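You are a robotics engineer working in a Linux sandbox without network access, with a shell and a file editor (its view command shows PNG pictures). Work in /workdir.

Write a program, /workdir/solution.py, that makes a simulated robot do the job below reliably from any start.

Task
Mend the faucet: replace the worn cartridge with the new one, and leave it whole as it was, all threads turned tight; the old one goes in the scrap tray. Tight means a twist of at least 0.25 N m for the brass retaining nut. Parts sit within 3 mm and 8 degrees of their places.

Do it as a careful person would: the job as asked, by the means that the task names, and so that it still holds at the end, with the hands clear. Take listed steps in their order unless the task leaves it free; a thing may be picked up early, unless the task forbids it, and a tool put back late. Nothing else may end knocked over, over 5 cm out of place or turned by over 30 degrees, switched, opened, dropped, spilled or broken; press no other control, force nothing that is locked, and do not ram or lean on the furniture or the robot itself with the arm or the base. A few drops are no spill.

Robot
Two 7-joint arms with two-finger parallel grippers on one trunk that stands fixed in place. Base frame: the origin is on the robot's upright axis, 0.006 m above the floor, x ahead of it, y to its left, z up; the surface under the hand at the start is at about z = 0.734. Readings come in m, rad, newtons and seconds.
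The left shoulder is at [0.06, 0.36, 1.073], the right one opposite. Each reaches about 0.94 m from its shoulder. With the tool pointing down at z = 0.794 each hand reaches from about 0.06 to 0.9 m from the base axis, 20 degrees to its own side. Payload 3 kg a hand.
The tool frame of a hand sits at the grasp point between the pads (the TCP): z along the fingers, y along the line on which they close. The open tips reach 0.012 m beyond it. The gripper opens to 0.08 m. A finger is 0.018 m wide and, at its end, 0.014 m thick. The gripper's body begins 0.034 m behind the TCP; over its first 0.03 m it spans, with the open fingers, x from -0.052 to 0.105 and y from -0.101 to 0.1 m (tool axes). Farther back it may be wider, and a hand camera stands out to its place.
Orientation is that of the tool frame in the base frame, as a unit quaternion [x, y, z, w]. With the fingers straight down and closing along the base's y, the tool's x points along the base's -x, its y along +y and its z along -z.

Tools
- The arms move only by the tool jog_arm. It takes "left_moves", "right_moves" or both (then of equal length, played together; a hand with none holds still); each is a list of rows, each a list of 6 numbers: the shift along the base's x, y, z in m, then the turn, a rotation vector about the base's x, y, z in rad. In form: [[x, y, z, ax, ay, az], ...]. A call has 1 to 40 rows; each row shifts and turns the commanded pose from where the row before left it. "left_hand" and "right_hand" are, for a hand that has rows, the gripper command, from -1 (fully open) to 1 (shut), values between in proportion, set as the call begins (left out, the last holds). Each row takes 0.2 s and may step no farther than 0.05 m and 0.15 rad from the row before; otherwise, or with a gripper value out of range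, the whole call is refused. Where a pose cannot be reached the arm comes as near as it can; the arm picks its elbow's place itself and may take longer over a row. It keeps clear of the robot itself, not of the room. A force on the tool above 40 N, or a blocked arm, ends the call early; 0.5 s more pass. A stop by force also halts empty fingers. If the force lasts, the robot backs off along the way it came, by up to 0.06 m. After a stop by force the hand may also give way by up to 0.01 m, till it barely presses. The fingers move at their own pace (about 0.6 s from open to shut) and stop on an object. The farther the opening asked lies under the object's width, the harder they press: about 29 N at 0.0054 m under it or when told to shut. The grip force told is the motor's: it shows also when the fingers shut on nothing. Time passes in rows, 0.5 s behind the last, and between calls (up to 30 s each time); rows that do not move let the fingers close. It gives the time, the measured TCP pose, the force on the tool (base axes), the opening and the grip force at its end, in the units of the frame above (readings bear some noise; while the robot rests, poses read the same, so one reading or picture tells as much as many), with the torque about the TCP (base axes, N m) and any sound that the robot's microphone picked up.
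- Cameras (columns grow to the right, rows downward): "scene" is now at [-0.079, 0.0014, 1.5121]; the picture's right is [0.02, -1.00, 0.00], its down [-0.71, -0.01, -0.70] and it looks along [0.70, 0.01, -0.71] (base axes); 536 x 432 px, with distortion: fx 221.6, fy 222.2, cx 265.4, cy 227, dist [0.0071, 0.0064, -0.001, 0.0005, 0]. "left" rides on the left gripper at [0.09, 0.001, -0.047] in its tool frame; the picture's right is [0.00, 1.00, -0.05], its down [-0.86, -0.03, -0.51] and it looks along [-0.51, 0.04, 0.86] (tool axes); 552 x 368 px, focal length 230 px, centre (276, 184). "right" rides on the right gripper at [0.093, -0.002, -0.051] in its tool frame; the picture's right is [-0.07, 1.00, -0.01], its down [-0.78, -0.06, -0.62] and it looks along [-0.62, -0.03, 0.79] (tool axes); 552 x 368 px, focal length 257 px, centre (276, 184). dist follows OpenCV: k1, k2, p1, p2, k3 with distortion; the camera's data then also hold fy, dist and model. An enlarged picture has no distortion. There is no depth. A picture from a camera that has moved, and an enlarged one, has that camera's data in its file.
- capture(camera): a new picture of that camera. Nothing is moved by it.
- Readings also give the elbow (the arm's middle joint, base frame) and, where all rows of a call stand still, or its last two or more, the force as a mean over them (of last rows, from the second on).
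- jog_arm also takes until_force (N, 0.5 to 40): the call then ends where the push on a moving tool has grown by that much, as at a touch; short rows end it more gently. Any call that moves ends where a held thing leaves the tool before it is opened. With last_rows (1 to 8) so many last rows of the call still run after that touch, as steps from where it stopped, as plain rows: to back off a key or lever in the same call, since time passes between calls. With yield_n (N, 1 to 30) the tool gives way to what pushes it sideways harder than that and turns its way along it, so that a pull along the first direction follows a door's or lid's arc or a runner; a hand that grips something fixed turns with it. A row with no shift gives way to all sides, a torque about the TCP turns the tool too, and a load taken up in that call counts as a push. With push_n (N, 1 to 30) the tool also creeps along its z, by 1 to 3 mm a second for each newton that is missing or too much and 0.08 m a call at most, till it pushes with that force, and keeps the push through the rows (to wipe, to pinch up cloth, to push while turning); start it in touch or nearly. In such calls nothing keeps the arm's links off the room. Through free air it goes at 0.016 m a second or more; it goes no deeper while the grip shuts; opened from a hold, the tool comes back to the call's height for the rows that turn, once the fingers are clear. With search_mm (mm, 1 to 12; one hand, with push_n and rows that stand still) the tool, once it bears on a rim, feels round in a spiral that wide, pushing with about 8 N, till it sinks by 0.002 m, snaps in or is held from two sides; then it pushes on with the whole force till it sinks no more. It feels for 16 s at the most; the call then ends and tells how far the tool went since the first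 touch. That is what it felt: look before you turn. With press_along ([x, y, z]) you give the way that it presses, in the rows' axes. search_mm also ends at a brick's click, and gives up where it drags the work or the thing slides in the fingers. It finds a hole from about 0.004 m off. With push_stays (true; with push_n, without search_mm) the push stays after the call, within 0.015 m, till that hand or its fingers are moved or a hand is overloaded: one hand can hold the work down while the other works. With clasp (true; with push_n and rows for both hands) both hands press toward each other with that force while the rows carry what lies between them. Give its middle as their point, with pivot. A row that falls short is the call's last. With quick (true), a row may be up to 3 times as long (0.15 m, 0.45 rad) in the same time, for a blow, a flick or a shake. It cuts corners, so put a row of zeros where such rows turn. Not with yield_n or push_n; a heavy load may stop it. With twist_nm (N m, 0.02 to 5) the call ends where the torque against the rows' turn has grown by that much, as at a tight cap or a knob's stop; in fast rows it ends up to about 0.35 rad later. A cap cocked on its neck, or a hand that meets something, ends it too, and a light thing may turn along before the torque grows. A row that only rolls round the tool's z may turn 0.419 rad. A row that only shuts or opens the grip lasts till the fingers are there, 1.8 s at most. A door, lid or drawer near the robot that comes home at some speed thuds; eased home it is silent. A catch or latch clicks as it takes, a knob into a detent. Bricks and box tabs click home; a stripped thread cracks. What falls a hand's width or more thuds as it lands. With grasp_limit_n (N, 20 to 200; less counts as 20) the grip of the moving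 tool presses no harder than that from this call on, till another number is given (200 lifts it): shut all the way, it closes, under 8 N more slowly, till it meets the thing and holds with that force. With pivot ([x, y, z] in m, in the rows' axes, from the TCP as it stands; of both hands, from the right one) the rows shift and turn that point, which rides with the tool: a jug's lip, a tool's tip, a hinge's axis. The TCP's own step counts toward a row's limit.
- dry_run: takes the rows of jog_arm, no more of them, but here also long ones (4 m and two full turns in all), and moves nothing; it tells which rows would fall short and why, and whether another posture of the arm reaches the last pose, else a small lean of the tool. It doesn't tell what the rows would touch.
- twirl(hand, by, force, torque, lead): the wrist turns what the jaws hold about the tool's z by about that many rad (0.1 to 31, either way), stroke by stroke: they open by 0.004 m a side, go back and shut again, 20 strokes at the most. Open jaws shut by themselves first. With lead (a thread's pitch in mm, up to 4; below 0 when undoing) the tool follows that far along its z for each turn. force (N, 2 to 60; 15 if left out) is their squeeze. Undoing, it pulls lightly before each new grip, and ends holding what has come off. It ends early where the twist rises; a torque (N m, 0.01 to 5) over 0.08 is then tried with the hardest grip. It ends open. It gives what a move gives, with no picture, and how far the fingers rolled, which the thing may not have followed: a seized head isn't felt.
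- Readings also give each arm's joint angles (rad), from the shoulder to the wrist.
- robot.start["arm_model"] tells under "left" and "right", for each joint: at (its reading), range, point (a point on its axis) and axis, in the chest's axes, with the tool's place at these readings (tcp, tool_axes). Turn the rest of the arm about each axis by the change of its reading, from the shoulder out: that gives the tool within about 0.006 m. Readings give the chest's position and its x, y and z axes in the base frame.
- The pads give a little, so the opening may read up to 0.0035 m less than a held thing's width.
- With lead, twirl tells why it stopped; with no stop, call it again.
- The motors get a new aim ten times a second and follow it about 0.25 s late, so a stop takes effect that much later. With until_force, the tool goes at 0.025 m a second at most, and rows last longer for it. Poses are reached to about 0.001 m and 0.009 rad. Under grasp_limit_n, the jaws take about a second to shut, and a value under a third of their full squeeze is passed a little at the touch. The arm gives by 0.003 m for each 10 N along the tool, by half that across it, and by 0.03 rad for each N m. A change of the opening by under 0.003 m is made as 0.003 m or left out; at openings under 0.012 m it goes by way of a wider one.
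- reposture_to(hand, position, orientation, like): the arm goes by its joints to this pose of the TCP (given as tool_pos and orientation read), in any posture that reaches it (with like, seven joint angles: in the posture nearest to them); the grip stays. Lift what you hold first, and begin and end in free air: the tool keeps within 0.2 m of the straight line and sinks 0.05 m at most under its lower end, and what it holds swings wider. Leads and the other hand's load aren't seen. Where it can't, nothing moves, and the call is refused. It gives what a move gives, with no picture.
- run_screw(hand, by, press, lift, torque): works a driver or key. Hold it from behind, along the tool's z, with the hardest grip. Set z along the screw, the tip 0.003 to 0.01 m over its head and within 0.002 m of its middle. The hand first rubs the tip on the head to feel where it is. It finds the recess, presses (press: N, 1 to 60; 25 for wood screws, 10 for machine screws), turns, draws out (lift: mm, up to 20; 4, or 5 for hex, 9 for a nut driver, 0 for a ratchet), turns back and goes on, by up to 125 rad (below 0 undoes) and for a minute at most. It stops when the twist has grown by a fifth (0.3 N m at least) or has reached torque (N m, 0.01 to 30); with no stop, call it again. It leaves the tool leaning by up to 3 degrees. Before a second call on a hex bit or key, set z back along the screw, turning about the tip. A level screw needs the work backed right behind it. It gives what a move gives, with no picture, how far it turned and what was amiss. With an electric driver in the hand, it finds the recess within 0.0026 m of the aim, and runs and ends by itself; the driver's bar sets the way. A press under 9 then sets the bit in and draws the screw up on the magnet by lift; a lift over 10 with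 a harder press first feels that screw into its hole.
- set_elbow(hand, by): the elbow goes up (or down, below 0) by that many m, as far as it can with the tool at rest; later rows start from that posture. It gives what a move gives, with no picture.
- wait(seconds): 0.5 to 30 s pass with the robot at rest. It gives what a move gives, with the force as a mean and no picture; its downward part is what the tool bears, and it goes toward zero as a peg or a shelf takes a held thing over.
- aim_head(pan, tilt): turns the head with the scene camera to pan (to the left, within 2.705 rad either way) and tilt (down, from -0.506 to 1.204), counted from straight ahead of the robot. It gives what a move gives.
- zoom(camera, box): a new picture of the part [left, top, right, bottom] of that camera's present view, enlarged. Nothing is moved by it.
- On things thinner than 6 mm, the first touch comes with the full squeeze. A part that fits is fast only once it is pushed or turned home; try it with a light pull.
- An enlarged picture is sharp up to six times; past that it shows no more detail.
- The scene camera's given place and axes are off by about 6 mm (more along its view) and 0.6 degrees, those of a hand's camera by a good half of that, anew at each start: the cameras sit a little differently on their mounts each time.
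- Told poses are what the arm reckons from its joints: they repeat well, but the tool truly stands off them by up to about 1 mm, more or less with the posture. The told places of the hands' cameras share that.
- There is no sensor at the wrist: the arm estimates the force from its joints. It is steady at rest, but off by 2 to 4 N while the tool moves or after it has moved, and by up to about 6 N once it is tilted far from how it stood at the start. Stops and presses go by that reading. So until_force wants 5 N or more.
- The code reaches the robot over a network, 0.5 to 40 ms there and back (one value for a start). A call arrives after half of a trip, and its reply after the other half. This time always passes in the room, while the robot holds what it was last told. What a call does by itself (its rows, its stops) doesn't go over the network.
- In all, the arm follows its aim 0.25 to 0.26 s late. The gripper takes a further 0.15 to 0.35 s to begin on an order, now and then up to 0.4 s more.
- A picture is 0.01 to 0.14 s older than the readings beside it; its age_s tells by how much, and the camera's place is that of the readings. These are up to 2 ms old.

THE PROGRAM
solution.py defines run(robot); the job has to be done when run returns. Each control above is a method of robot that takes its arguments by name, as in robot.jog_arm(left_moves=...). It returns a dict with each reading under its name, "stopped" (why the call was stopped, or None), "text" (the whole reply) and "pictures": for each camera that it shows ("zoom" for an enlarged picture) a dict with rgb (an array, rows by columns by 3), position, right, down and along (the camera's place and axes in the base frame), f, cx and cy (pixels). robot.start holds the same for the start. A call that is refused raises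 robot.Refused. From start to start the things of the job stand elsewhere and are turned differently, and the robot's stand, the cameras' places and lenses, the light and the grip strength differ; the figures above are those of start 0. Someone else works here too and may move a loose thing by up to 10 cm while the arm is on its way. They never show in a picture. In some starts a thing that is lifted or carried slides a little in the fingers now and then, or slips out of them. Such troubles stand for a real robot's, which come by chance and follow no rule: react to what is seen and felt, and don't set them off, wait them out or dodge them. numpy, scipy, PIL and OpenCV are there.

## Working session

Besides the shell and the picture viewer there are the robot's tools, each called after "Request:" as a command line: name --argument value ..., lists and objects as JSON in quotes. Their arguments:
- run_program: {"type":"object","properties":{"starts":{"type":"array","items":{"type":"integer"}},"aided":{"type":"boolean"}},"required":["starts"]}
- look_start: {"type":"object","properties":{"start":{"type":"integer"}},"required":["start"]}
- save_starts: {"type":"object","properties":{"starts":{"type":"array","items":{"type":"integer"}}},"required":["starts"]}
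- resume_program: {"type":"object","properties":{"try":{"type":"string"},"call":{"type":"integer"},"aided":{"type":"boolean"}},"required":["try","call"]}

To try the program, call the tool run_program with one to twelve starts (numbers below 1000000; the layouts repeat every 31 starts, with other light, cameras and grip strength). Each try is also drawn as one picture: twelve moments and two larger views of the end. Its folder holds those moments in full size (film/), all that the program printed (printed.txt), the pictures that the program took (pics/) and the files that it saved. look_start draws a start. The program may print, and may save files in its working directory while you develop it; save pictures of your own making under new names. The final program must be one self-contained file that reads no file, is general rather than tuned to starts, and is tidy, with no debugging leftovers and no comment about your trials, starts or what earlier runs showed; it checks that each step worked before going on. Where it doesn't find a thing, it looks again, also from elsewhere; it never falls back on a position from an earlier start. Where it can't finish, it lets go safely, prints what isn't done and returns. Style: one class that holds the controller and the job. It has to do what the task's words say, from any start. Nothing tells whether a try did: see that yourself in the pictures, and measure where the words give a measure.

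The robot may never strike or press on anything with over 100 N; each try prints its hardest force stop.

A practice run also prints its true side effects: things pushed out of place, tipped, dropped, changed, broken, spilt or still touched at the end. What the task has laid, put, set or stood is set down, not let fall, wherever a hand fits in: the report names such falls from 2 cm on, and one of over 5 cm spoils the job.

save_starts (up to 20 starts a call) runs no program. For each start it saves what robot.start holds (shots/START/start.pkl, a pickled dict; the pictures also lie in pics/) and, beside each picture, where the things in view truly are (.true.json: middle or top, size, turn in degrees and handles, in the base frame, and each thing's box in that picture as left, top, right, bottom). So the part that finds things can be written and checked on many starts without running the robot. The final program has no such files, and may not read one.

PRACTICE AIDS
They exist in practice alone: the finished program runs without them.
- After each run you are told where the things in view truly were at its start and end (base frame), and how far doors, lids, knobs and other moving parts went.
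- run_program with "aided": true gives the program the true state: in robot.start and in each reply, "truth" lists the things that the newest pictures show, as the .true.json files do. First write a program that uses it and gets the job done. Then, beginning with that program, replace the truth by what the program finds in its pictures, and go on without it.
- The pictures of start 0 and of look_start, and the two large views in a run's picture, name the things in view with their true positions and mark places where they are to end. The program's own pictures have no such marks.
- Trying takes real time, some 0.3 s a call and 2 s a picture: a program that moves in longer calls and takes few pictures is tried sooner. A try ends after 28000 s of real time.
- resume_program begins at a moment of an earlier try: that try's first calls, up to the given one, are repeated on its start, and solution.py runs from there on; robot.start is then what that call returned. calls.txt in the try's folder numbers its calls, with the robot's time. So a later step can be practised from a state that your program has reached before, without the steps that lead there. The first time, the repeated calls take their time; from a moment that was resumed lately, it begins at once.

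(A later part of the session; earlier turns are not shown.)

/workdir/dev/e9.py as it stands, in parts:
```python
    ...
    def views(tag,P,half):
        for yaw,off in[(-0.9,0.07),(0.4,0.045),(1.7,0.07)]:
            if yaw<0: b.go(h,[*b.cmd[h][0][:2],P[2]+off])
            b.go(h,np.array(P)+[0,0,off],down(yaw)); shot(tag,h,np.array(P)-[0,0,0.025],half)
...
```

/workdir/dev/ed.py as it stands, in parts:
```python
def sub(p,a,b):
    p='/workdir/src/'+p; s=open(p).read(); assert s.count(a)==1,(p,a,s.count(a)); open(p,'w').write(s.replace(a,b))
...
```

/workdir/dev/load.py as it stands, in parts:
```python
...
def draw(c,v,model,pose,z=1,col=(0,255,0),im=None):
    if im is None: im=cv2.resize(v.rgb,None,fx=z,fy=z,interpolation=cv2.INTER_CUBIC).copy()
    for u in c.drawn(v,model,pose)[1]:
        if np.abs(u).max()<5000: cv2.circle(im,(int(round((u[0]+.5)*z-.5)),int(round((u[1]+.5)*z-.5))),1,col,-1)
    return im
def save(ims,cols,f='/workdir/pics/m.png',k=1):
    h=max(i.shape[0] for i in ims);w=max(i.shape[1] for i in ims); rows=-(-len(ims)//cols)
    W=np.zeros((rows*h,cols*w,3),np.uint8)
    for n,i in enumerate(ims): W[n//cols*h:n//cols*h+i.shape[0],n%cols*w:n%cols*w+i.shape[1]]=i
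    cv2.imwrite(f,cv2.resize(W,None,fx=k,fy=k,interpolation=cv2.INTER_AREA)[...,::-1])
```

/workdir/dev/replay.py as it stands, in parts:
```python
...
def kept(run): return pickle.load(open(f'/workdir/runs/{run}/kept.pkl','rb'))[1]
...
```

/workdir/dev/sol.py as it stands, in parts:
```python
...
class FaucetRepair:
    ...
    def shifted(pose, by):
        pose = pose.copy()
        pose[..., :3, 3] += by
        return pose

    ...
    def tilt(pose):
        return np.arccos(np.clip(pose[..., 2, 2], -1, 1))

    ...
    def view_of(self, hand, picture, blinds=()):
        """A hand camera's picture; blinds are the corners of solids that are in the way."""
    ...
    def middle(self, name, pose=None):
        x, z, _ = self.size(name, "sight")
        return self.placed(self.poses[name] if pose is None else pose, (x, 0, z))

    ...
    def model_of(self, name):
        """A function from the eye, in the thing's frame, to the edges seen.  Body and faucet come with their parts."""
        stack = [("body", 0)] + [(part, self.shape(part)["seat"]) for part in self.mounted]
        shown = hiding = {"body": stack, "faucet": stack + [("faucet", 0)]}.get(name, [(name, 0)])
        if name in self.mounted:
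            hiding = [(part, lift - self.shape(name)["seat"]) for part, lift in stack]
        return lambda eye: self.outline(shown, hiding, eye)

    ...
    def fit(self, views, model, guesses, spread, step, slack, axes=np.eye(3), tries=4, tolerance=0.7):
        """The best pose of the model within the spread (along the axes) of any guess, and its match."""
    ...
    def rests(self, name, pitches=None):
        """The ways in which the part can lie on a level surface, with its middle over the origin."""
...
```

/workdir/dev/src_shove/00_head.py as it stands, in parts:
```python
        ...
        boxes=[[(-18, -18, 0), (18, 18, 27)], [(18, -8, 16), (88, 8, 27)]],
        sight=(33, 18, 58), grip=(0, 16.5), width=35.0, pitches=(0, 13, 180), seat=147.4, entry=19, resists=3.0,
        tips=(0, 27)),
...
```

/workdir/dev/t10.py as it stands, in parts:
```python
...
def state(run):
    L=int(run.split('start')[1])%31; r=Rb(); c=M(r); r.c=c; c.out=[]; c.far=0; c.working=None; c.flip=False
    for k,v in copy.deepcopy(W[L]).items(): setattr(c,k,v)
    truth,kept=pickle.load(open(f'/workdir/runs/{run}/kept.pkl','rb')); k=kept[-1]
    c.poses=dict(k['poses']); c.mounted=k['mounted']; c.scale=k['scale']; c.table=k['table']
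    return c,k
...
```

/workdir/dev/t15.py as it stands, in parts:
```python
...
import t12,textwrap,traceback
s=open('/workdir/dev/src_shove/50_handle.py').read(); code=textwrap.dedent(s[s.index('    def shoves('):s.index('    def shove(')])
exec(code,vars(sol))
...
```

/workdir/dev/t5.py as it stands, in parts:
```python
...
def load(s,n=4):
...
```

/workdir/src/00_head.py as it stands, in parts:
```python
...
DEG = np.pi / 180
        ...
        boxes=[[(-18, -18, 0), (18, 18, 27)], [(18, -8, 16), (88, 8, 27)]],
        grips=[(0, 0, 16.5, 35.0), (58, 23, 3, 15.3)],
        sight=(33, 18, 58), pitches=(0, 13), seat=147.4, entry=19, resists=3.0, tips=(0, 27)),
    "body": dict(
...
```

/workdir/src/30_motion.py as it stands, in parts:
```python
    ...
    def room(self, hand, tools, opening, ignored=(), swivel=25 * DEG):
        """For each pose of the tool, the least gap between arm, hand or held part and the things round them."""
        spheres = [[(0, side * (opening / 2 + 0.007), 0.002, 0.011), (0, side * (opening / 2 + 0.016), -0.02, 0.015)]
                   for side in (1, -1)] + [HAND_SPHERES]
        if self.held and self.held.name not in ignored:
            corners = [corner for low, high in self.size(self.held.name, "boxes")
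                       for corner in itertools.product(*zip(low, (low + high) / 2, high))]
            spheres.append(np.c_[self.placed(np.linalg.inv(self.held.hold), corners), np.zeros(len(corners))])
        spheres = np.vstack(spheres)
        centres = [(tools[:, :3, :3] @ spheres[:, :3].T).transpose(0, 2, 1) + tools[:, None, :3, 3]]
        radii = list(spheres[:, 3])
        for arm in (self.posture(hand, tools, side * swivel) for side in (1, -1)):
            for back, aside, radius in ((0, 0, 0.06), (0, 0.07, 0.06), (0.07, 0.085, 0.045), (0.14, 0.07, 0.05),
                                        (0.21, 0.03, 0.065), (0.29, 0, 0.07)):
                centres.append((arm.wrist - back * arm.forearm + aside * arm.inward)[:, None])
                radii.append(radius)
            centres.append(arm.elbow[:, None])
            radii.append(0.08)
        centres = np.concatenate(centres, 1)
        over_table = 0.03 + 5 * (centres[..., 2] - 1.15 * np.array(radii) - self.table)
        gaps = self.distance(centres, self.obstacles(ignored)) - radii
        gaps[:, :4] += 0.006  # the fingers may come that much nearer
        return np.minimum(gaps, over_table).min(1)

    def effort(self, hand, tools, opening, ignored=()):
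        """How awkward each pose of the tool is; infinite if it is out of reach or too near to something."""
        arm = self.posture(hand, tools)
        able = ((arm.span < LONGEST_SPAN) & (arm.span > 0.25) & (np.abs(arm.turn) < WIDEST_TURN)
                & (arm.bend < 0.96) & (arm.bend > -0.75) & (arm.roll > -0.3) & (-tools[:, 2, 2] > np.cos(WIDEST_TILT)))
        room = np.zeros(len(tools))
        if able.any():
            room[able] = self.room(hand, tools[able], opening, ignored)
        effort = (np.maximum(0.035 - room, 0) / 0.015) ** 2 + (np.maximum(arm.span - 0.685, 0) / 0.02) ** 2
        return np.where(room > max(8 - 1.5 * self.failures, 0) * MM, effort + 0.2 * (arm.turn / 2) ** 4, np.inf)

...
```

```bash
cd /workdir && cat > /tmp/e.py <<'EOF'
import sys,re; sys.path.insert(0,'/workdir/dev')
from ed import *
sub('30_motion.py','(arm.roll > -0.3)','(arm.roll > 0.2)')
sub('30_motion.py','0.03 + 5 * (centres[..., 2] - 1.15 * np.array(radii) - self.table)','0.01 + 6 * (centres[..., 2] - 1.05 * np.array(radii) - self.table)')
sub('00_head.py','(58, 23, 3, 15.3)]','(58, 23, 3, 15.3), (0, 27, -18, 35.0)]')
sub('00_head.py','pitches=(0, 13)','pitches=(0, 13, 180)')
EOF
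python /tmp/e.py; cat > dev/t17.py <<'EOF'
"""both ends of fallen parts in close-ups"""
from t10 import *
ims=[]
for d in sorted(glob.glob('/workdir/runs/02[78]_*')):
  run=d.split('/')[-1]; c,k=state(run); truth,kept=pickle.load(open(f'{d}/kept.pkl','rb')); seen=set()
  ks=[k for k in kept if k['kind']=='zoom' and len(k['args'])==2 and k['args'][0] in('dome','nut','lever')]
  for a,b in zip(ks[::2],ks[1::2]):
    name=a['args'][0]; t=[v for n,v in b['truth'].items() if name in n][0]
    c.poses=dict(b['poses']); c.mounted=b['mounted']; c.mounts[b['hand']]=b['mount']
    key=(name,round(t['tilt']/45))
    if name in c.mounted or key in seen or np.linalg.norm(c.middle(name)-t['centre'])>0.025 or (t['tilt']<45 and len(sys.argv)<2): continue
    seen.add(key); views=[]
    for k in (a,b):
        v=c.view_of(k['hand'],k['picture']); v.clear=np.unpackbits(k['clear'])[:v.clear.size].reshape(v.clear.shape); views.append(v)
    e=c.poses[name]; model=c.model_of(name); out=[]
    for sg in (1,-1):
        g=[c.shifted(r,c.middle(name)-c.middle(name,r)) for r in c.rests(name) if sg*r[:3,2]@e[:3,2]>0.9 and (name!='lever' or r[:3,0]@e[:3,0]>0.9)]
        if g: out.append(c.fit(views,model,g,(0.021,0.021,0.009),0.003,(0.01,0.01,0.01,0,0,0.2),tries=6))
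    print(run[:3],run[9:],name,'true',t['tilt'],[(round(c.tilt(p)/DEG),round(m,2)) for p,m in out],end=' | ')
    if t['tilt']>45:
        p=max(out,key=lambda x:x[1])[0]
        for v in views: ims.append(cv2.resize(draw(c,v,model,p),(552,368))[:,70:-70])
save(ims,8,k=0.45)
EOF
python dev/t17.py
```

```text
027 64 dome true 90 [(90, 0.61), (90, 0.36)] | 027 67 nut true 178 [(180, 0.76), (0, 0.62)] | 027 68 lever true 90 [(180, 0.25), (13, 0.25)] | 027 72 dome true 158 [(180, 0.17), (0, 0.15)] | 027 72 nut true 90 [(90, 0.64), (90, 0.64)] | 027 75 dome true 90 [(90, 0.73), (90, 0.37)] | 028 101 lever true 179 [(0, 0.38), (180, 0.76)] | 028 102 nut true 180 [(180, 0.76), (0, 0.63)] | 028 104 nut true 90 [(90, 0.56), (90, 0.62)] | 028 105 dome true 179 [(180, 0.74), (0, 0.39)] | 028 105 dome true 90 [(90, 0.67), (90, 0.33)] | 028 105 lever true 179 [(0, 0.36), (180, 0.65)] | 028 107 lever true 179 [(0, 0.34), (180, 0.58)] | 028 94 nut true 90 [(90, 0.46), (90, 0.4)] | 028 94 nut true 152 [(180, 0.19), (0, 0.17)] | 028 99 dome true 90 [(90, 0.41), (90, 0.57)] | 
```

View /workdir/pics/m.png

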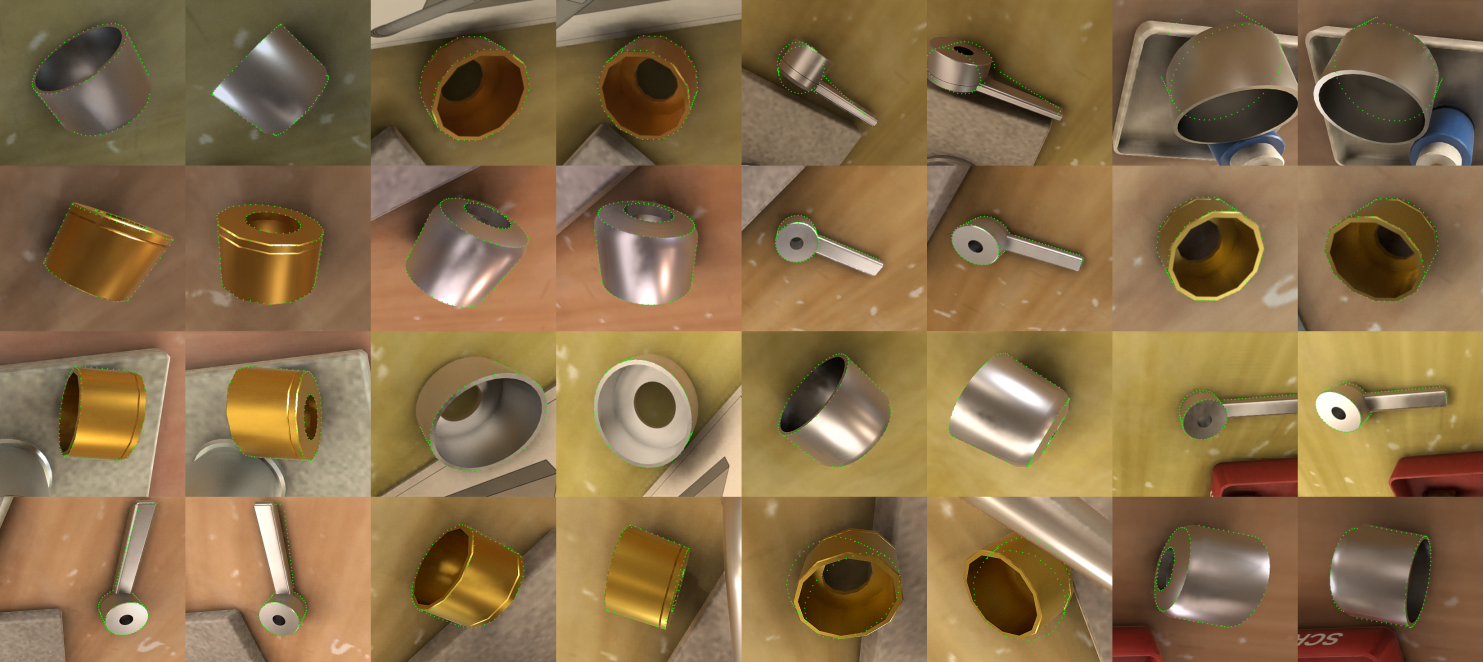

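```bash
cd /workdir && wc -l src/* && cat mk.sh sm.sh lg.sh cl.sh
```

```text
  111 src/00_head.py
   24 src/10_class.py
  273 src/20_vision.py
  317 src/30_motion.py
  292 src/40_find.py
  278 src/50_handle.py
   82 src/60_job.py
 1377 total
#!/bin/sh
cd /workdir
if [ "$1" = dev ]; then shift; cat src/[0-9]*.py dev/wrap.py dev/full.py "$@" > solution.py; else cat src/[0-9]*.py > solution.py; fi
python -c "import ast;ast.parse(open('solution.py').read())"; python -m pyflakes solution.py 2>/dev/null; wc -l solution.py
#!/bin/sh
# one-glance summary of all starts of a run
cd /workdir; for d in $(ls -d runs/$1_start* | sort -t t -k3 -n); do r=$(basename $d); echo "== $r $(grep -v '^$' $d/printed.txt | uniq | sed 's/Trouble: the//; s/The faucet is mended./OK/' | tr '\n' ' ' | cut -c1-400)"
./lg.sh $r | awk '/^> (install|take_off|scrap)/{w=$2 $3} /it sank|felt for|gave up|drags/{print "   search_mm", w, $1} /left the tool/{print "   SLIP", w, $1,$3,$4,$5,$6} /!! (DROP|TRUTH)/{print "  ", substr($0,1,170)} /press_home/{print "   press_home", w} /^< search/{print "  ", substr($0,1,170)} /above 40|blocked|force on the tool|crack|thud/{print "  ", w, substr($0,1,120)}'; done
#!/bin/sh
# summary of a run's log: fits are folded into the result lines
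python - "$@" <<'PY'
import sys,re
fits=[]
for l in open(f'/workdir/runs/{sys.argv[1]}/log.txt'):
    l=l.rstrip()
    if l.startswith('  #'):
        if 'stopped' in l or 'heard' in l or 'reach' in l: print('   ',l.split()[0],l.split()[1],re.findall(r"(stopped[^;']*|heard[^']*|[^']*reach[^']*)",l))
        continue
    if l.startswith('    fit'): fits.append(l.split()[1]); continue
    if l.startswith('>') and l.split()[1] in ('locate','locate_faucet','check_hold','lift','push','adjust','read_table','locate_tray','take','set_down','put_on'): continue
    l=re.sub(r'np.float64\(([^)]*)\)',r'\1',l).replace('array','').replace("'",'').replace(', ',',')
    print(re.sub(' +',' ',l)[:330 if 'adjust' in l or 'read_t' in l else 190],' '.join(fits)); fits=[]
PY
#!/bin/sh
# calls a..b of a run
python - "$@" <<'PY'
import sys,re
for l in open(f'/workdir/runs/{sys.argv[1]}/log.txt'):
    if l.startswith('  #') and int(sys.argv[2])<=int(l.split()[0][1:])<=int(sys.argv[3]):
        l=re.sub(r'"(left|right) joints allow[^"]*"','',l.strip()).replace(', ',',').replace('jog_arm ','').replace('[]','').replace('0.0,0.0,0.0]','0]')
        print(re.sub(' +',' ',l)[:230])
PY
```

```bash
cd /workdir && cat src/00_head.py src/10_class.py src/20_vision.py
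```

```text
"""Replace the worn cartridge of a mixer faucet and put the faucet together again.

The hand cameras find every part by fitting its edges.  Lever, dome and nut are taken off and set
aside on bare table, the cartridges are exchanged, and the three go back on in reverse order.
"""

import itertools
import re
from functools import partial
from types import SimpleNamespace

import cv2
import numpy as np
from scipy.optimize import least_squares
from scipy.spatial.transform import Rotation

MM = 1e-3
DEG = np.pi / 180
UP = np.array([0.0, 0.0, 1.0])
DOWN = np.diag([-1.0, 1.0, -1.0, 1.0])  # the tool pointing down, its camera on the side of -x
SIDES = {"left": 1, "right": -1}
PARTS = ("lever", "dome", "nut", "worn cartridge", "new cartridge")

# Shapes in mm; their common scale is measured.  A frame has its origin in the middle of the thing's
# foot and z along its axis; the lever's handle and the spout point along x.
#   rims: (radius, z) of circular edges        walls: (radius, from z, to z) of cylinders
#   lines: chains of straight edges            solid, bar: (z, radius) profile and box that hide edges
#   boxes: corners of what must be kept clear of        sight: (x, z, radius) of what a close view shows
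#   grips: (x, z, unscaled addition to z, width) where the jaws take it; all but the first are for a fallen part
#   pitches: degrees at which it can rest      seat: height of the foot on the faucet
#   entry, resists: heights over the seat at which the close fit begins, and at which it takes force
#   tips: opening and height at which the fingertips can press a part that snaps on
SHAPES = {
    "cartridge": dict(
        rims=[(17.8, 0.5), (18.5, 5.2), (18.4, 9.2), (17.7, 42.0), (12.7, 42.0), (12.6, 51.3), (5.0, 52.2), (5.2, 76.2)],
        walls=[(18.3, 2, 41), (12.7, 42, 51), (5.1, 53, 76)],
        solid=[(0, 18.0), (41.4, 18.0), (41.5, 12.5), (51.6, 12.5), (51.7, 5.1), (77, 5.1)],
        boxes=[[(-18, -18, 0), (18, 18, 52)], [(-6, -6, 52), (6, 6, 77)]],
        grips=[(0, 52.2, 15.5, 10.2), (0, 22, 0, 36.0)],
        sight=(0, 38, 45), pitches=(0, 90), seat=88.5, entry=24, resists=20.5),
    "nut": dict(
        corners=12,
        rims=[(25.0, 0.0), (24.9, 32.8), (13.0, 33.5)],
        walls=[(24.9, 1, 32)],
        solid=[(0, 24.1), (33.5, 24.1)],
        boxes=[[(-24, -24, 0), (24, 24, 34)]],
        grips=[(0, 64.9, -31, 48.0), (0, 5, 0, 48.0)],
        sight=(0, 17, 35), pitches=(0, 90, 180), seat=100.7, entry=13, resists=4.5),
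    "dome": dict(
        rims=[(27.7, 0.0), (25.1, 39.7), (13.1, 42.8)],
        walls=[(27.7, 1, 33)],
        solid=[(0, 27.7), (34.7, 27.7), (39.7, 24.5), (41.6, 15.0)],
        boxes=[[(-27, -27, 0), (27, 27, 42)]],
        grips=[(0, 66.6, -31, 54.6), (0, 5, 0, 54.6)],
        sight=(0, 21, 38), pitches=(0, 90, 180), seat=99.0, entry=37, resists=2.0, tips=(28, 41.6)),
    "lever": dict(
        rims=[(17.8, 0.4), (17.8, 23.8), (14.6, 27.1)],
        walls=[(17.8, 1, 23)],
        dots=[(5.2, 3.0, 27.0), (-5.2, 3.0, 27.0)],
        lines=[[(20, 7.7, 23.5), (84, 7.6, 24.4)], [(20, -7.7, 23.5), (84, -7.6, 24.4)],
               [(86.9, -6, 25.5), (86.9, 6, 25.5)]],
        solid=[(0, 17.7), (24, 17.7), (27, 14.2)], bar=[(10, -7, 17), (85, 7, 23.4)],
        boxes=[[(-18, -18, 0), (18, 18, 27)], [(18, -8, 16), (88, 8, 27)]],
        grips=[(0, 0, 16.5, 35.0), (58, 23, 3, 15.3), (0, 27, -18, 35.0)],
        sight=(33, 18, 58), pitches=(0, 13, 180), seat=147.4, entry=19, resists=3.0, tips=(0, 27)),
    "body": dict(
        rims=[(27.3, 99.1), (22.0, 99.4), (21.4, 112.3), (18.6, 110.7)],
        walls=[(27.5, 70, 98), (22.0, 100, 111)],
        solid=[(21, 27.5), (98, 27.5), (98.8, 21.8), (110, 21.8)],
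        boxes=[[(-28, -28, 0), (28, 28, 112)]],
        sight=(0, 130, 52)),
    "faucet": dict(
        rims=[(33.0, 22.0)],
        walls=[(27.5, 30, 70)],
        lines=[[(127, 0, 20), (-43.3, 119.5, 20), (-127, 0, 20), (43.3, -119.5, 20), (127, 0, 20)],
               [(32, 11.5, 60), (130, 11.5, 99)], [(32, -11.5, 60), (130, -11.5, 99)]],
        boxes=[[(20, -13, 0), (75, 13, 92)], [(75, -14, 0), (176, 14, 117)]],
        slab=(-35 * DEG, [(-104, -73, 0), (104, 73, 21)]),
        sight=(20, 50, 160)),
    "leaflet": dict(
        unscaled=True,
        lines=[[(-210, -96, 2), (210, -96, 2), (210, 59, 264), (-210, 59, 264), (-210, -96, 2)],
               [(79, -79, 30), (197, -79, 30), (197, -38, 100), (79, -38, 100), (79, -79, 30)]],
        boxes=[[(-212, 19.5 * k - 98, 0), (212, 98 - 4.5 * k, 33.3 * (k + 1))] for k in range(8)]),
}

# The arms, in m and rad, and spheres (x, y, z, radius) that cover a gripper's body and its camera.
UPPER_ARM, FOREARM, FOREARM_CRANK, WRIST_OFFSET, TOOL_LENGTH, PALM = 0.3266, 0.3928, 0.2116, 0.088, 0.207, 0.0335
LONGEST_SPAN, WIDEST_TURN, WIDEST_TILT = 0.714, 2.7, 62 * DEG
TURNS, LEANS = np.arange(0, 360, 30) * DEG, np.arange(-180, 180, 10) * DEG
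STIFFNESS = 1850.0  # N/m against a push down
HAND_SPHERES = np.array([(0, y, -0.066, 0.032) for y in (-0.075, -0.04, 0, 0.04, 0.075)]
                        + [(-0.028, y, -0.06, 0.026) for y in (-0.05, 0, 0.05)]
                        + [(0.09, 0, -0.055, 0.022), (0.06, 0, -0.085, 0.028), (0, 0, -0.15, 0.075), (0, 0, -0.22, 0.07)])

# Views that tell how a hand camera sits: the wrist's turn, its sway, the thing's place in the tool's axes.
CALIBRATION_VIEWS = [(0.0, 0.0, (0, 0, 0.2)), (-2.0, 0.0, (0, 0, 0.16)), (-2.0, 0.0, (0, 0, 0.09)),
                     (-0.6, 0.3, (0.02, 0.05, 0.13)), (0.0, 0.0, (0.04, 0, 0.095)), (0.6, -0.3, (0.02, -0.05, 0.11)),
                     (2.0, 0.0, (0, 0, 0.09)), (2.0, 0.0, (0, 0, 0.17))]

TABLE_GUESS = 0.74
TRAY_FLOOR = 0.004
CELL = 0.004
GRID = np.dstack(np.meshgrid(np.arange(0.2, 1.12, CELL), np.arange(-0.7, 0.7, CELL)))
GOOD_MATCH = 0.34
HOVER = 0.065
JAW_PLAY = 0.016
PITCH = 1.5 * MM
TIGHT = 0.4  # N m: the 0.25 asked for, and a margin for the reading
LIGHT, STEADYING, FIRM = 4.0, 12.0, 31.0  # N
ATTEMPTS = 8


class FaucetRepair:
    """Controller and job.  A step that fails raises RuntimeError and is tried again."""

    def __init__(self, robot):
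        self.robot = robot
        self.readings = dict(robot.start)
        self.sounds = []
        self.strain = np.zeros(3)  # how far the commanded place is off the tool's during a push
        self.cameras = {}  # hand -> its camera's last picture and the tool's pose then
        self.mounts = {hand: np.zeros(6) for hand in SIDES}
        self.calibrated = False
        self.working = "right"  # the hand that has to make room before the other one moves
        self.failures = 0  # of the present step
        self.scale = 0.96
        self.table = TABLE_GUESS
        self.poses = {}  # thing -> 4x4 pose
        self.lost = {}  # part -> where it last was
        self.mounted = ["worn cartridge", "nut", "dome", "lever"]
        self.held = None  # name, hand, width, and the hold: the tool's pose in the part's frame
        self.tray = None  # a box is a pose and its half sizes
        self.clutter = []
        self.bare = None  # for each cell of the grid, how far the bare table reaches round it

    # ------------------------------------------------------------------ geometry

    @staticmethod
    def frame(position=(0, 0, 0), yaw=0.0, pitch=0.0, roll=0.0):
        """4x4 pose: turned about z, then about its own y, then about its own x."""
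        pose = np.eye(4)
        pose[:3, :3] = Rotation.from_euler("ZYX", [yaw, pitch, roll]).as_matrix()
        pose[:3, 3] = position
        return pose

    @staticmethod
    def shifted(pose, by):
        pose = pose.copy()
        pose[..., :3, 3] += by
        return pose

    @staticmethod
    def placed(pose, points):
        return np.asarray(points, float) @ pose[:3, :3].T + pose[:3, 3]

    @staticmethod
    def unit(vectors):
        return vectors / np.maximum(np.linalg.norm(vectors, axis=-1, keepdims=True), 1e-12)

    @staticmethod
    def wrapped(angle, period=2 * np.pi):
        return (angle + period / 2) % period - period / 2

    @staticmethod
    def heading(vector):
        return np.arctan2(vector[..., 1], vector[..., 0])

    @staticmethod
    def tilt(pose):
        return np.arccos(np.clip(pose[..., 2, 2], -1, 1))

    # ------------------------------------------------------------------ pictures

    def view_of(self, hand, picture, blinds=()):
        """A hand camera's picture; blinds are the corners of solids that are in the way."""
        rgb = np.asarray(picture["rgb"])
        view = SimpleNamespace(hand=hand, picture=picture, rgb=rgb, f=picture["f"], fields={},
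                               centre=np.array([picture["cx"], picture["cy"]]) - 0.5,
                               clear=np.pad(np.ones(np.array(rgb.shape[:2]) - 6, np.uint8), 3))
        self.correct(view, self.mounts[hand])
        for corners in blinds:
            pixels = np.clip(self.project(view, corners), -5000, 5000).round().astype(np.int32)
            cv2.fillConvexPoly(view.clear, cv2.convexHull(pixels), 0)
        return view

    @staticmethod
    def correct(view, mount):
        """Set the view's camera: as told, but for the mount's error (a shift and a turn in the camera's axes)."""
        axes = np.array([view.picture[key] for key in ("right", "down", "along")], float)
        view.eye = np.array(view.picture["position"]) + mount[:3] @ axes
        view.axes = Rotation.from_rotvec(mount[3:]).as_matrix() @ axes

    @staticmethod
    def project(view, points):
        local = (np.asarray(points) - view.eye) @ view.axes.T
        return view.centre + view.f * local[..., :2] / np.maximum(local[..., 2:], 1e-3)

    @staticmethod
    def on_level(view, pixels, z):
        """Where the rays through the pixels meet the level plane at height z."""
        flat = (np.asarray(pixels, float) - view.centre) / view.f
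        rays = np.concatenate([flat, np.ones_like(flat[..., :1])], -1) @ view.axes
        return view.eye + rays * (z - view.eye[2]) / np.minimum(rays[..., 2:], -1e-3)

    @staticmethod
    def pixels_per_metre(view, point):
        return view.f / max((point - view.eye) @ view.axes[2], 0.02)

    @staticmethod
    def cells(view, pixels):
        """Rows and columns of the pixels; those outside the picture fall on its border."""
        pixels = np.clip(pixels + 0.5, 0, np.array(view.clear.shape[::-1]) - 1).astype(int)
        return pixels[..., 1], pixels[..., 0]

    @staticmethod
    def sample(image, pixels):
        pixels = pixels.astype(np.float32)
        return cv2.remap(image, pixels[..., 0], pixels[..., 1], cv2.INTER_LINEAR)

    @staticmethod
    def colours(view):
        """Logarithmic brightness, redness and blueness."""
        if "colours" not in view.fields:
            red, green, blue = np.log(cv2.GaussianBlur(view.rgb.astype(np.float32), (0, 0), 0.9) + 25).transpose(2, 0, 1)
            view.fields["colours"] = np.dstack([(red + green + blue) / 3, red - green, blue - (red + green) / 2])
        return view.fields["colours"]

    def edge_field(self, view):
        """Cosine and sine of twice the edges' direction, with length near 1 on the crest of a clear edge."""
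        if "edges" not in view.fields:
            image = self.colours(view) * np.float32([1.0, 1.5, 1.5])
            dx, dy = cv2.Sobel(image, -1, 1, 0, scale=0.125), cv2.Sobel(image, -1, 0, 1, scale=0.125)
            xx, yy, xy = (dx * dx).sum(2), (dy * dy).sum(2), (dx * dy).sum(2)
            crest = cv2.dilate(xx + yy, np.ones((5, 5), np.uint8)) + max(4 * np.median(xx + yy), 0.012 ** 2)
            view.fields["edges"] = np.dstack([xx - yy, 2 * xy]) * np.float32(view.clear / crest)[..., None]
        return view.fields["edges"]

    def edges_near(self, view, radius):
        """For each of 12 directions, the strongest such edge within the radius of each pixel."""
        if radius not in view.fields:
            field = self.edge_field(view)
            length = np.linalg.norm(field, axis=2)
            disc = cv2.getStructuringElement(cv2.MORPH_ELLIPSE, (2 * radius + 1, 2 * radius + 1))
            layers = []
            for angle in np.arange(12) * np.pi / 6:
                along = np.maximum(2 * field @ np.float32([np.cos(angle), np.sin(angle)]) - length, 0)
                layers.append(np.pad(cv2.GaussianBlur(cv2.dilate(along, disc), (0, 0), 0.4 * radius)[1:-1, 1:-1], 1))
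            view.fields[radius] = np.array(layers)
        return view.fields[radius]

    # ------------------------------------------------------------------ fitting shapes to edges

    def along_lines(self, lines, spacing):
        """Points and directions along straight edges."""
        points, tangents = [], []
        for start, end in np.asarray(lines, float):
            count = max(2, round(np.linalg.norm(end - start) / spacing))
            points.append(start + (end - start) * (np.arange(count)[:, None] + 0.5) / count)
            tangents.append(np.tile(self.unit(end - start), (count, 1)))
        return np.vstack(points), np.vstack(tangents)

    @staticmethod
    def shape(name):
        return SHAPES[name.split()[-1]]

    def size(self, name, key):
        """A measure of the thing, in m."""
        return np.array(self.shape(name)[key]) * MM * (1.0 if "unscaled" in self.shape(name) else self.scale)

    def middle(self, name, pose=None):
        x, z, _ = self.size(name, "sight")
        return self.placed(self.poses[name] if pose is None else pose, (x, 0, z))

    def edges_of(self, shape, eye):
        """Points (mm) and directions on the shape's edges, with its cylinders' outlines as the eye sees them."""

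        def ring(radius, z, angles):
            return np.stack([radius * np.cos(angles), radius * np.sin(angles), np.full(len(angles), z)], 1)

        side = 2 * np.pi / shape.get("corners", 1)
        lines = [pair for chain in shape.get("lines", []) for pair in itertools.pairwise(chain)]
        circles = list(shape.get("dots", []))
        for radius, z in shape.get("rims", []):
            if "corners" in shape:
                lines += itertools.pairwise(ring(radius, z, side * (np.arange(shape["corners"] + 1) + 0.5)))
            else:
                circles.append((0, radius, z))
        for radius, low, high in shape.get("walls", []):
            angles = self.heading(eye) + np.array([1, -1]) * np.arccos(radius / max(np.hypot(*eye[:2]), radius))
            if "corners" in shape:
                angles = side * (angles // side + 0.5)
            lines += zip(ring(radius, low, angles), ring(radius, high, angles))
        pieces = [self.along_lines(lines, 3.0)]
        for y, radius, z in circles:
            angles = np.linspace(0, 2 * np.pi, round(12 + 1.5 * radius), endpoint=False)
            pieces.append((ring(radius, z, angles) + [0, y, 0], ring(1, 0, angles + np.pi / 2)))
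        return [np.vstack(part) for part in zip(*pieces)]

    def outline(self, shown, hiding, eye):
        """Points and directions on the edges that the eye sees; the things are given as (name, height in mm)."""
        metres = MM * (1.0 if "unscaled" in self.shape(shown[0][0]) else self.scale)
        eye = eye / metres
        edges = [self.edges_of(self.shape(name), eye) for name, _ in shown]
        points = np.vstack([edge[0] + lift * UP for edge, (_, lift) in zip(edges, shown)])
        rays = points[:, None] + self.unit(eye - points)[:, None] * np.geomspace(1.5, 90, 22)[:, None]
        hidden = np.zeros(rays.shape[:2], bool)
        for name, lift in hiding:
            shape, z = self.shape(name), rays[..., 2] - lift
            if "solid" in shape:
                heights, radii = np.transpose(shape["solid"])
                width = np.minimum(np.interp(z - 0.4, heights, radii, 0, 0), np.interp(z + 0.4, heights, radii, 0, 0))
                hidden |= np.hypot(rays[..., 0], rays[..., 1]) < width - 0.25
            if "bar" in shape:
                low, high = np.array(shape["bar"]) + lift * UP
                hidden |= np.all((rays > low) & (rays < high), -1)
        seen = ~hidden.any(1)
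        return points[seen] * metres, np.vstack([edge[1] for edge in edges])[seen]

    def model_of(self, name):
        """A function from the eye, in the thing's frame, to the edges seen.  Body and faucet come with their parts."""
        stack = [("body", 0)] + [(part, self.shape(part)["seat"]) for part in self.mounted]
        shown = hiding = {"body": stack, "faucet": stack + [("faucet", 0)]}.get(name, [(name, 0)])
        if name in self.mounted:
            hiding = [(part, lift - self.shape(name)["seat"]) for part, lift in stack]
        return lambda eye: self.outline(shown, hiding, eye)

    def drawn(self, view, model, pose):
        """The model's edge points in its own frame, their pixels, and the edges' normals in the picture."""
        points, tangents = model(self.placed(np.linalg.inv(pose), view.eye))
        pixels = self.project(view, self.placed(pose, points))
        along = self.unit(self.project(view, self.placed(pose, points + 1e-4 * tangents)) - pixels)
        return points, pixels, along[:, ::-1] * [1, -1]

    def edge_strength(self, view, pixels, normals, steps):
        """Strength of edges of the expected direction, at steps along each normal."""
        field = self.sample(self.edge_field(view), pixels[:, None] + normals[:, None] * steps[:, None])
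        double = 2 * self.heading(normals)[:, None]
        along = field[..., 0] * np.cos(double) + field[..., 1] * np.sin(double)
        return np.maximum(3 * along - 2 * np.linalg.norm(field, axis=2), 0)

    def match(self, views, model, pose, tolerance=0.7):
        """How well the model's edges lie on edges of the pictures, within the tolerance in pixels; from 0 to 1."""
        scores = []
        for view in views:
            _, pixels, normals = self.drawn(view, model, pose)
            strength = self.edge_strength(view, pixels, normals, np.linspace(-tolerance, tolerance, 7)).max(1)
            scores.append(strength.sum() / max(view.clear[self.cells(view, pixels)].sum(), 0.6 * len(pixels)))
        return float(np.mean(scores))

    def sweep(self, view, model, pose, shifts, radius):
        """Rough match of the model for each of the shifts; edges count within the radius in pixels."""
        points, pixels, normals = self.drawn(view, model, pose)
        some = slice(None, None, max(1, len(points) // 110))
        layers = self.edges_near(view, int(np.clip(round(radius), 1, 12)))
        layer = np.round(self.heading(normals[some]) * 12 / np.pi).astype(int) % 12
        row, column = self.cells(view, self.project(view, self.placed(pose, points[some]) + shifts[:, None]))
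        return layers[layer, row, column].sum(1) / np.maximum(view.clear[row, column].sum(1), 0.6 * len(layer))

    def refine(self, views, model, pose, slack, reach, axes=np.eye(3)):
        """Pull the model onto the edges that lie within reach (m) of it.

        slack tells how far it may shift along, and turn about, each of the axes (0: not at all).
        """
        slack = np.asarray(slack, float)
        free = slack > 0
        gone = np.zeros(6)
        for share in (1, 1, 0.6, 0.6, 0.35, 0.2, 0.1, 0.1):
            rows, errors = [np.diag(1 / slack[free])], [-gone[free] / slack[free]]
            for view in views:
                points, pixels, normals = self.drawn(view, model, pose)
                density = self.pixels_per_metre(view, pose[:3, 3])
                span = max(2.0, share * reach * density)
                steps = np.linspace(-1.5 * span, 1.5 * span, 2 * int(2 * span) + 9)
                strength = self.edge_strength(view, pixels, normals, steps)
                best = steps[np.argmax(strength * np.exp(-0.5 * (steps / span) ** 2), 1)]
                around = (strength * np.exp(-0.25 * (steps - best[:, None]) ** 2)) ** 2
                offset = (around * steps).sum(1) / (around.sum(1) + 1e-9)
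                weight = np.sqrt(around.max(1) ** 0.5 / (1 + (2 * offset / span) ** 2)) / span
                arms = points @ pose[:3, :3].T
                motions = [np.broadcast_to(axis, arms.shape) for axis in axes.T]
                motions += [np.cross(axis, arms) for axis in axes.T]
                moved = self.project(view, arms + pose[:3, 3] + 1e-5 * np.array(motions)[free])
                rows.append((((moved - pixels) * normals).sum(2) * weight).T / 1e-5)
                errors.append(offset * weight)
            change = np.zeros(6)
            change[free] = np.linalg.lstsq(np.vstack(rows), np.concatenate(errors), rcond=None)[0]
            gone += change
            pose = self.shifted(pose, axes @ change[:3])
            pose[:3, :3] = Rotation.from_rotvec(axes @ change[3:]).as_matrix() @ pose[:3, :3]
        return pose

    def fit(self, views, model, guesses, spread, step, slack, axes=np.eye(3), tries=4, tolerance=0.7):
        """The best pose of the model within the spread (along the axes) of any guess, and its match."""
        ticks = [np.arange(-round(size / step), round(size / step) + 1) * step for size in spread]
        shifts = np.array(list(itertools.product(*ticks))) @ axes.T
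        middle = np.mean([guess[:3, 3] for guess in guesses], 0)
        rough = []
        for guess in guesses:
            scores = sum(self.sweep(view, model, guess, shifts, 0.7 * step * self.pixels_per_metre(view, middle))
                         for view in views)
            for _ in range(min(2, len(shifts))):
                best = scores.argmax()
                rough.append((scores[best], self.shifted(guess, shifts[best])))
                scores = np.where(np.linalg.norm(shifts - shifts[best], axis=1) < 1.5 * step, 0, scores)
        rough.sort(key=lambda entry: -entry[0])
        poses = [self.refine(views, model, pose, slack, step, axes) for _, pose in rough[:tries]]
        return max(((pose, self.match(views, model, pose, tolerance)) for pose in poses), key=lambda entry: entry[1])
```

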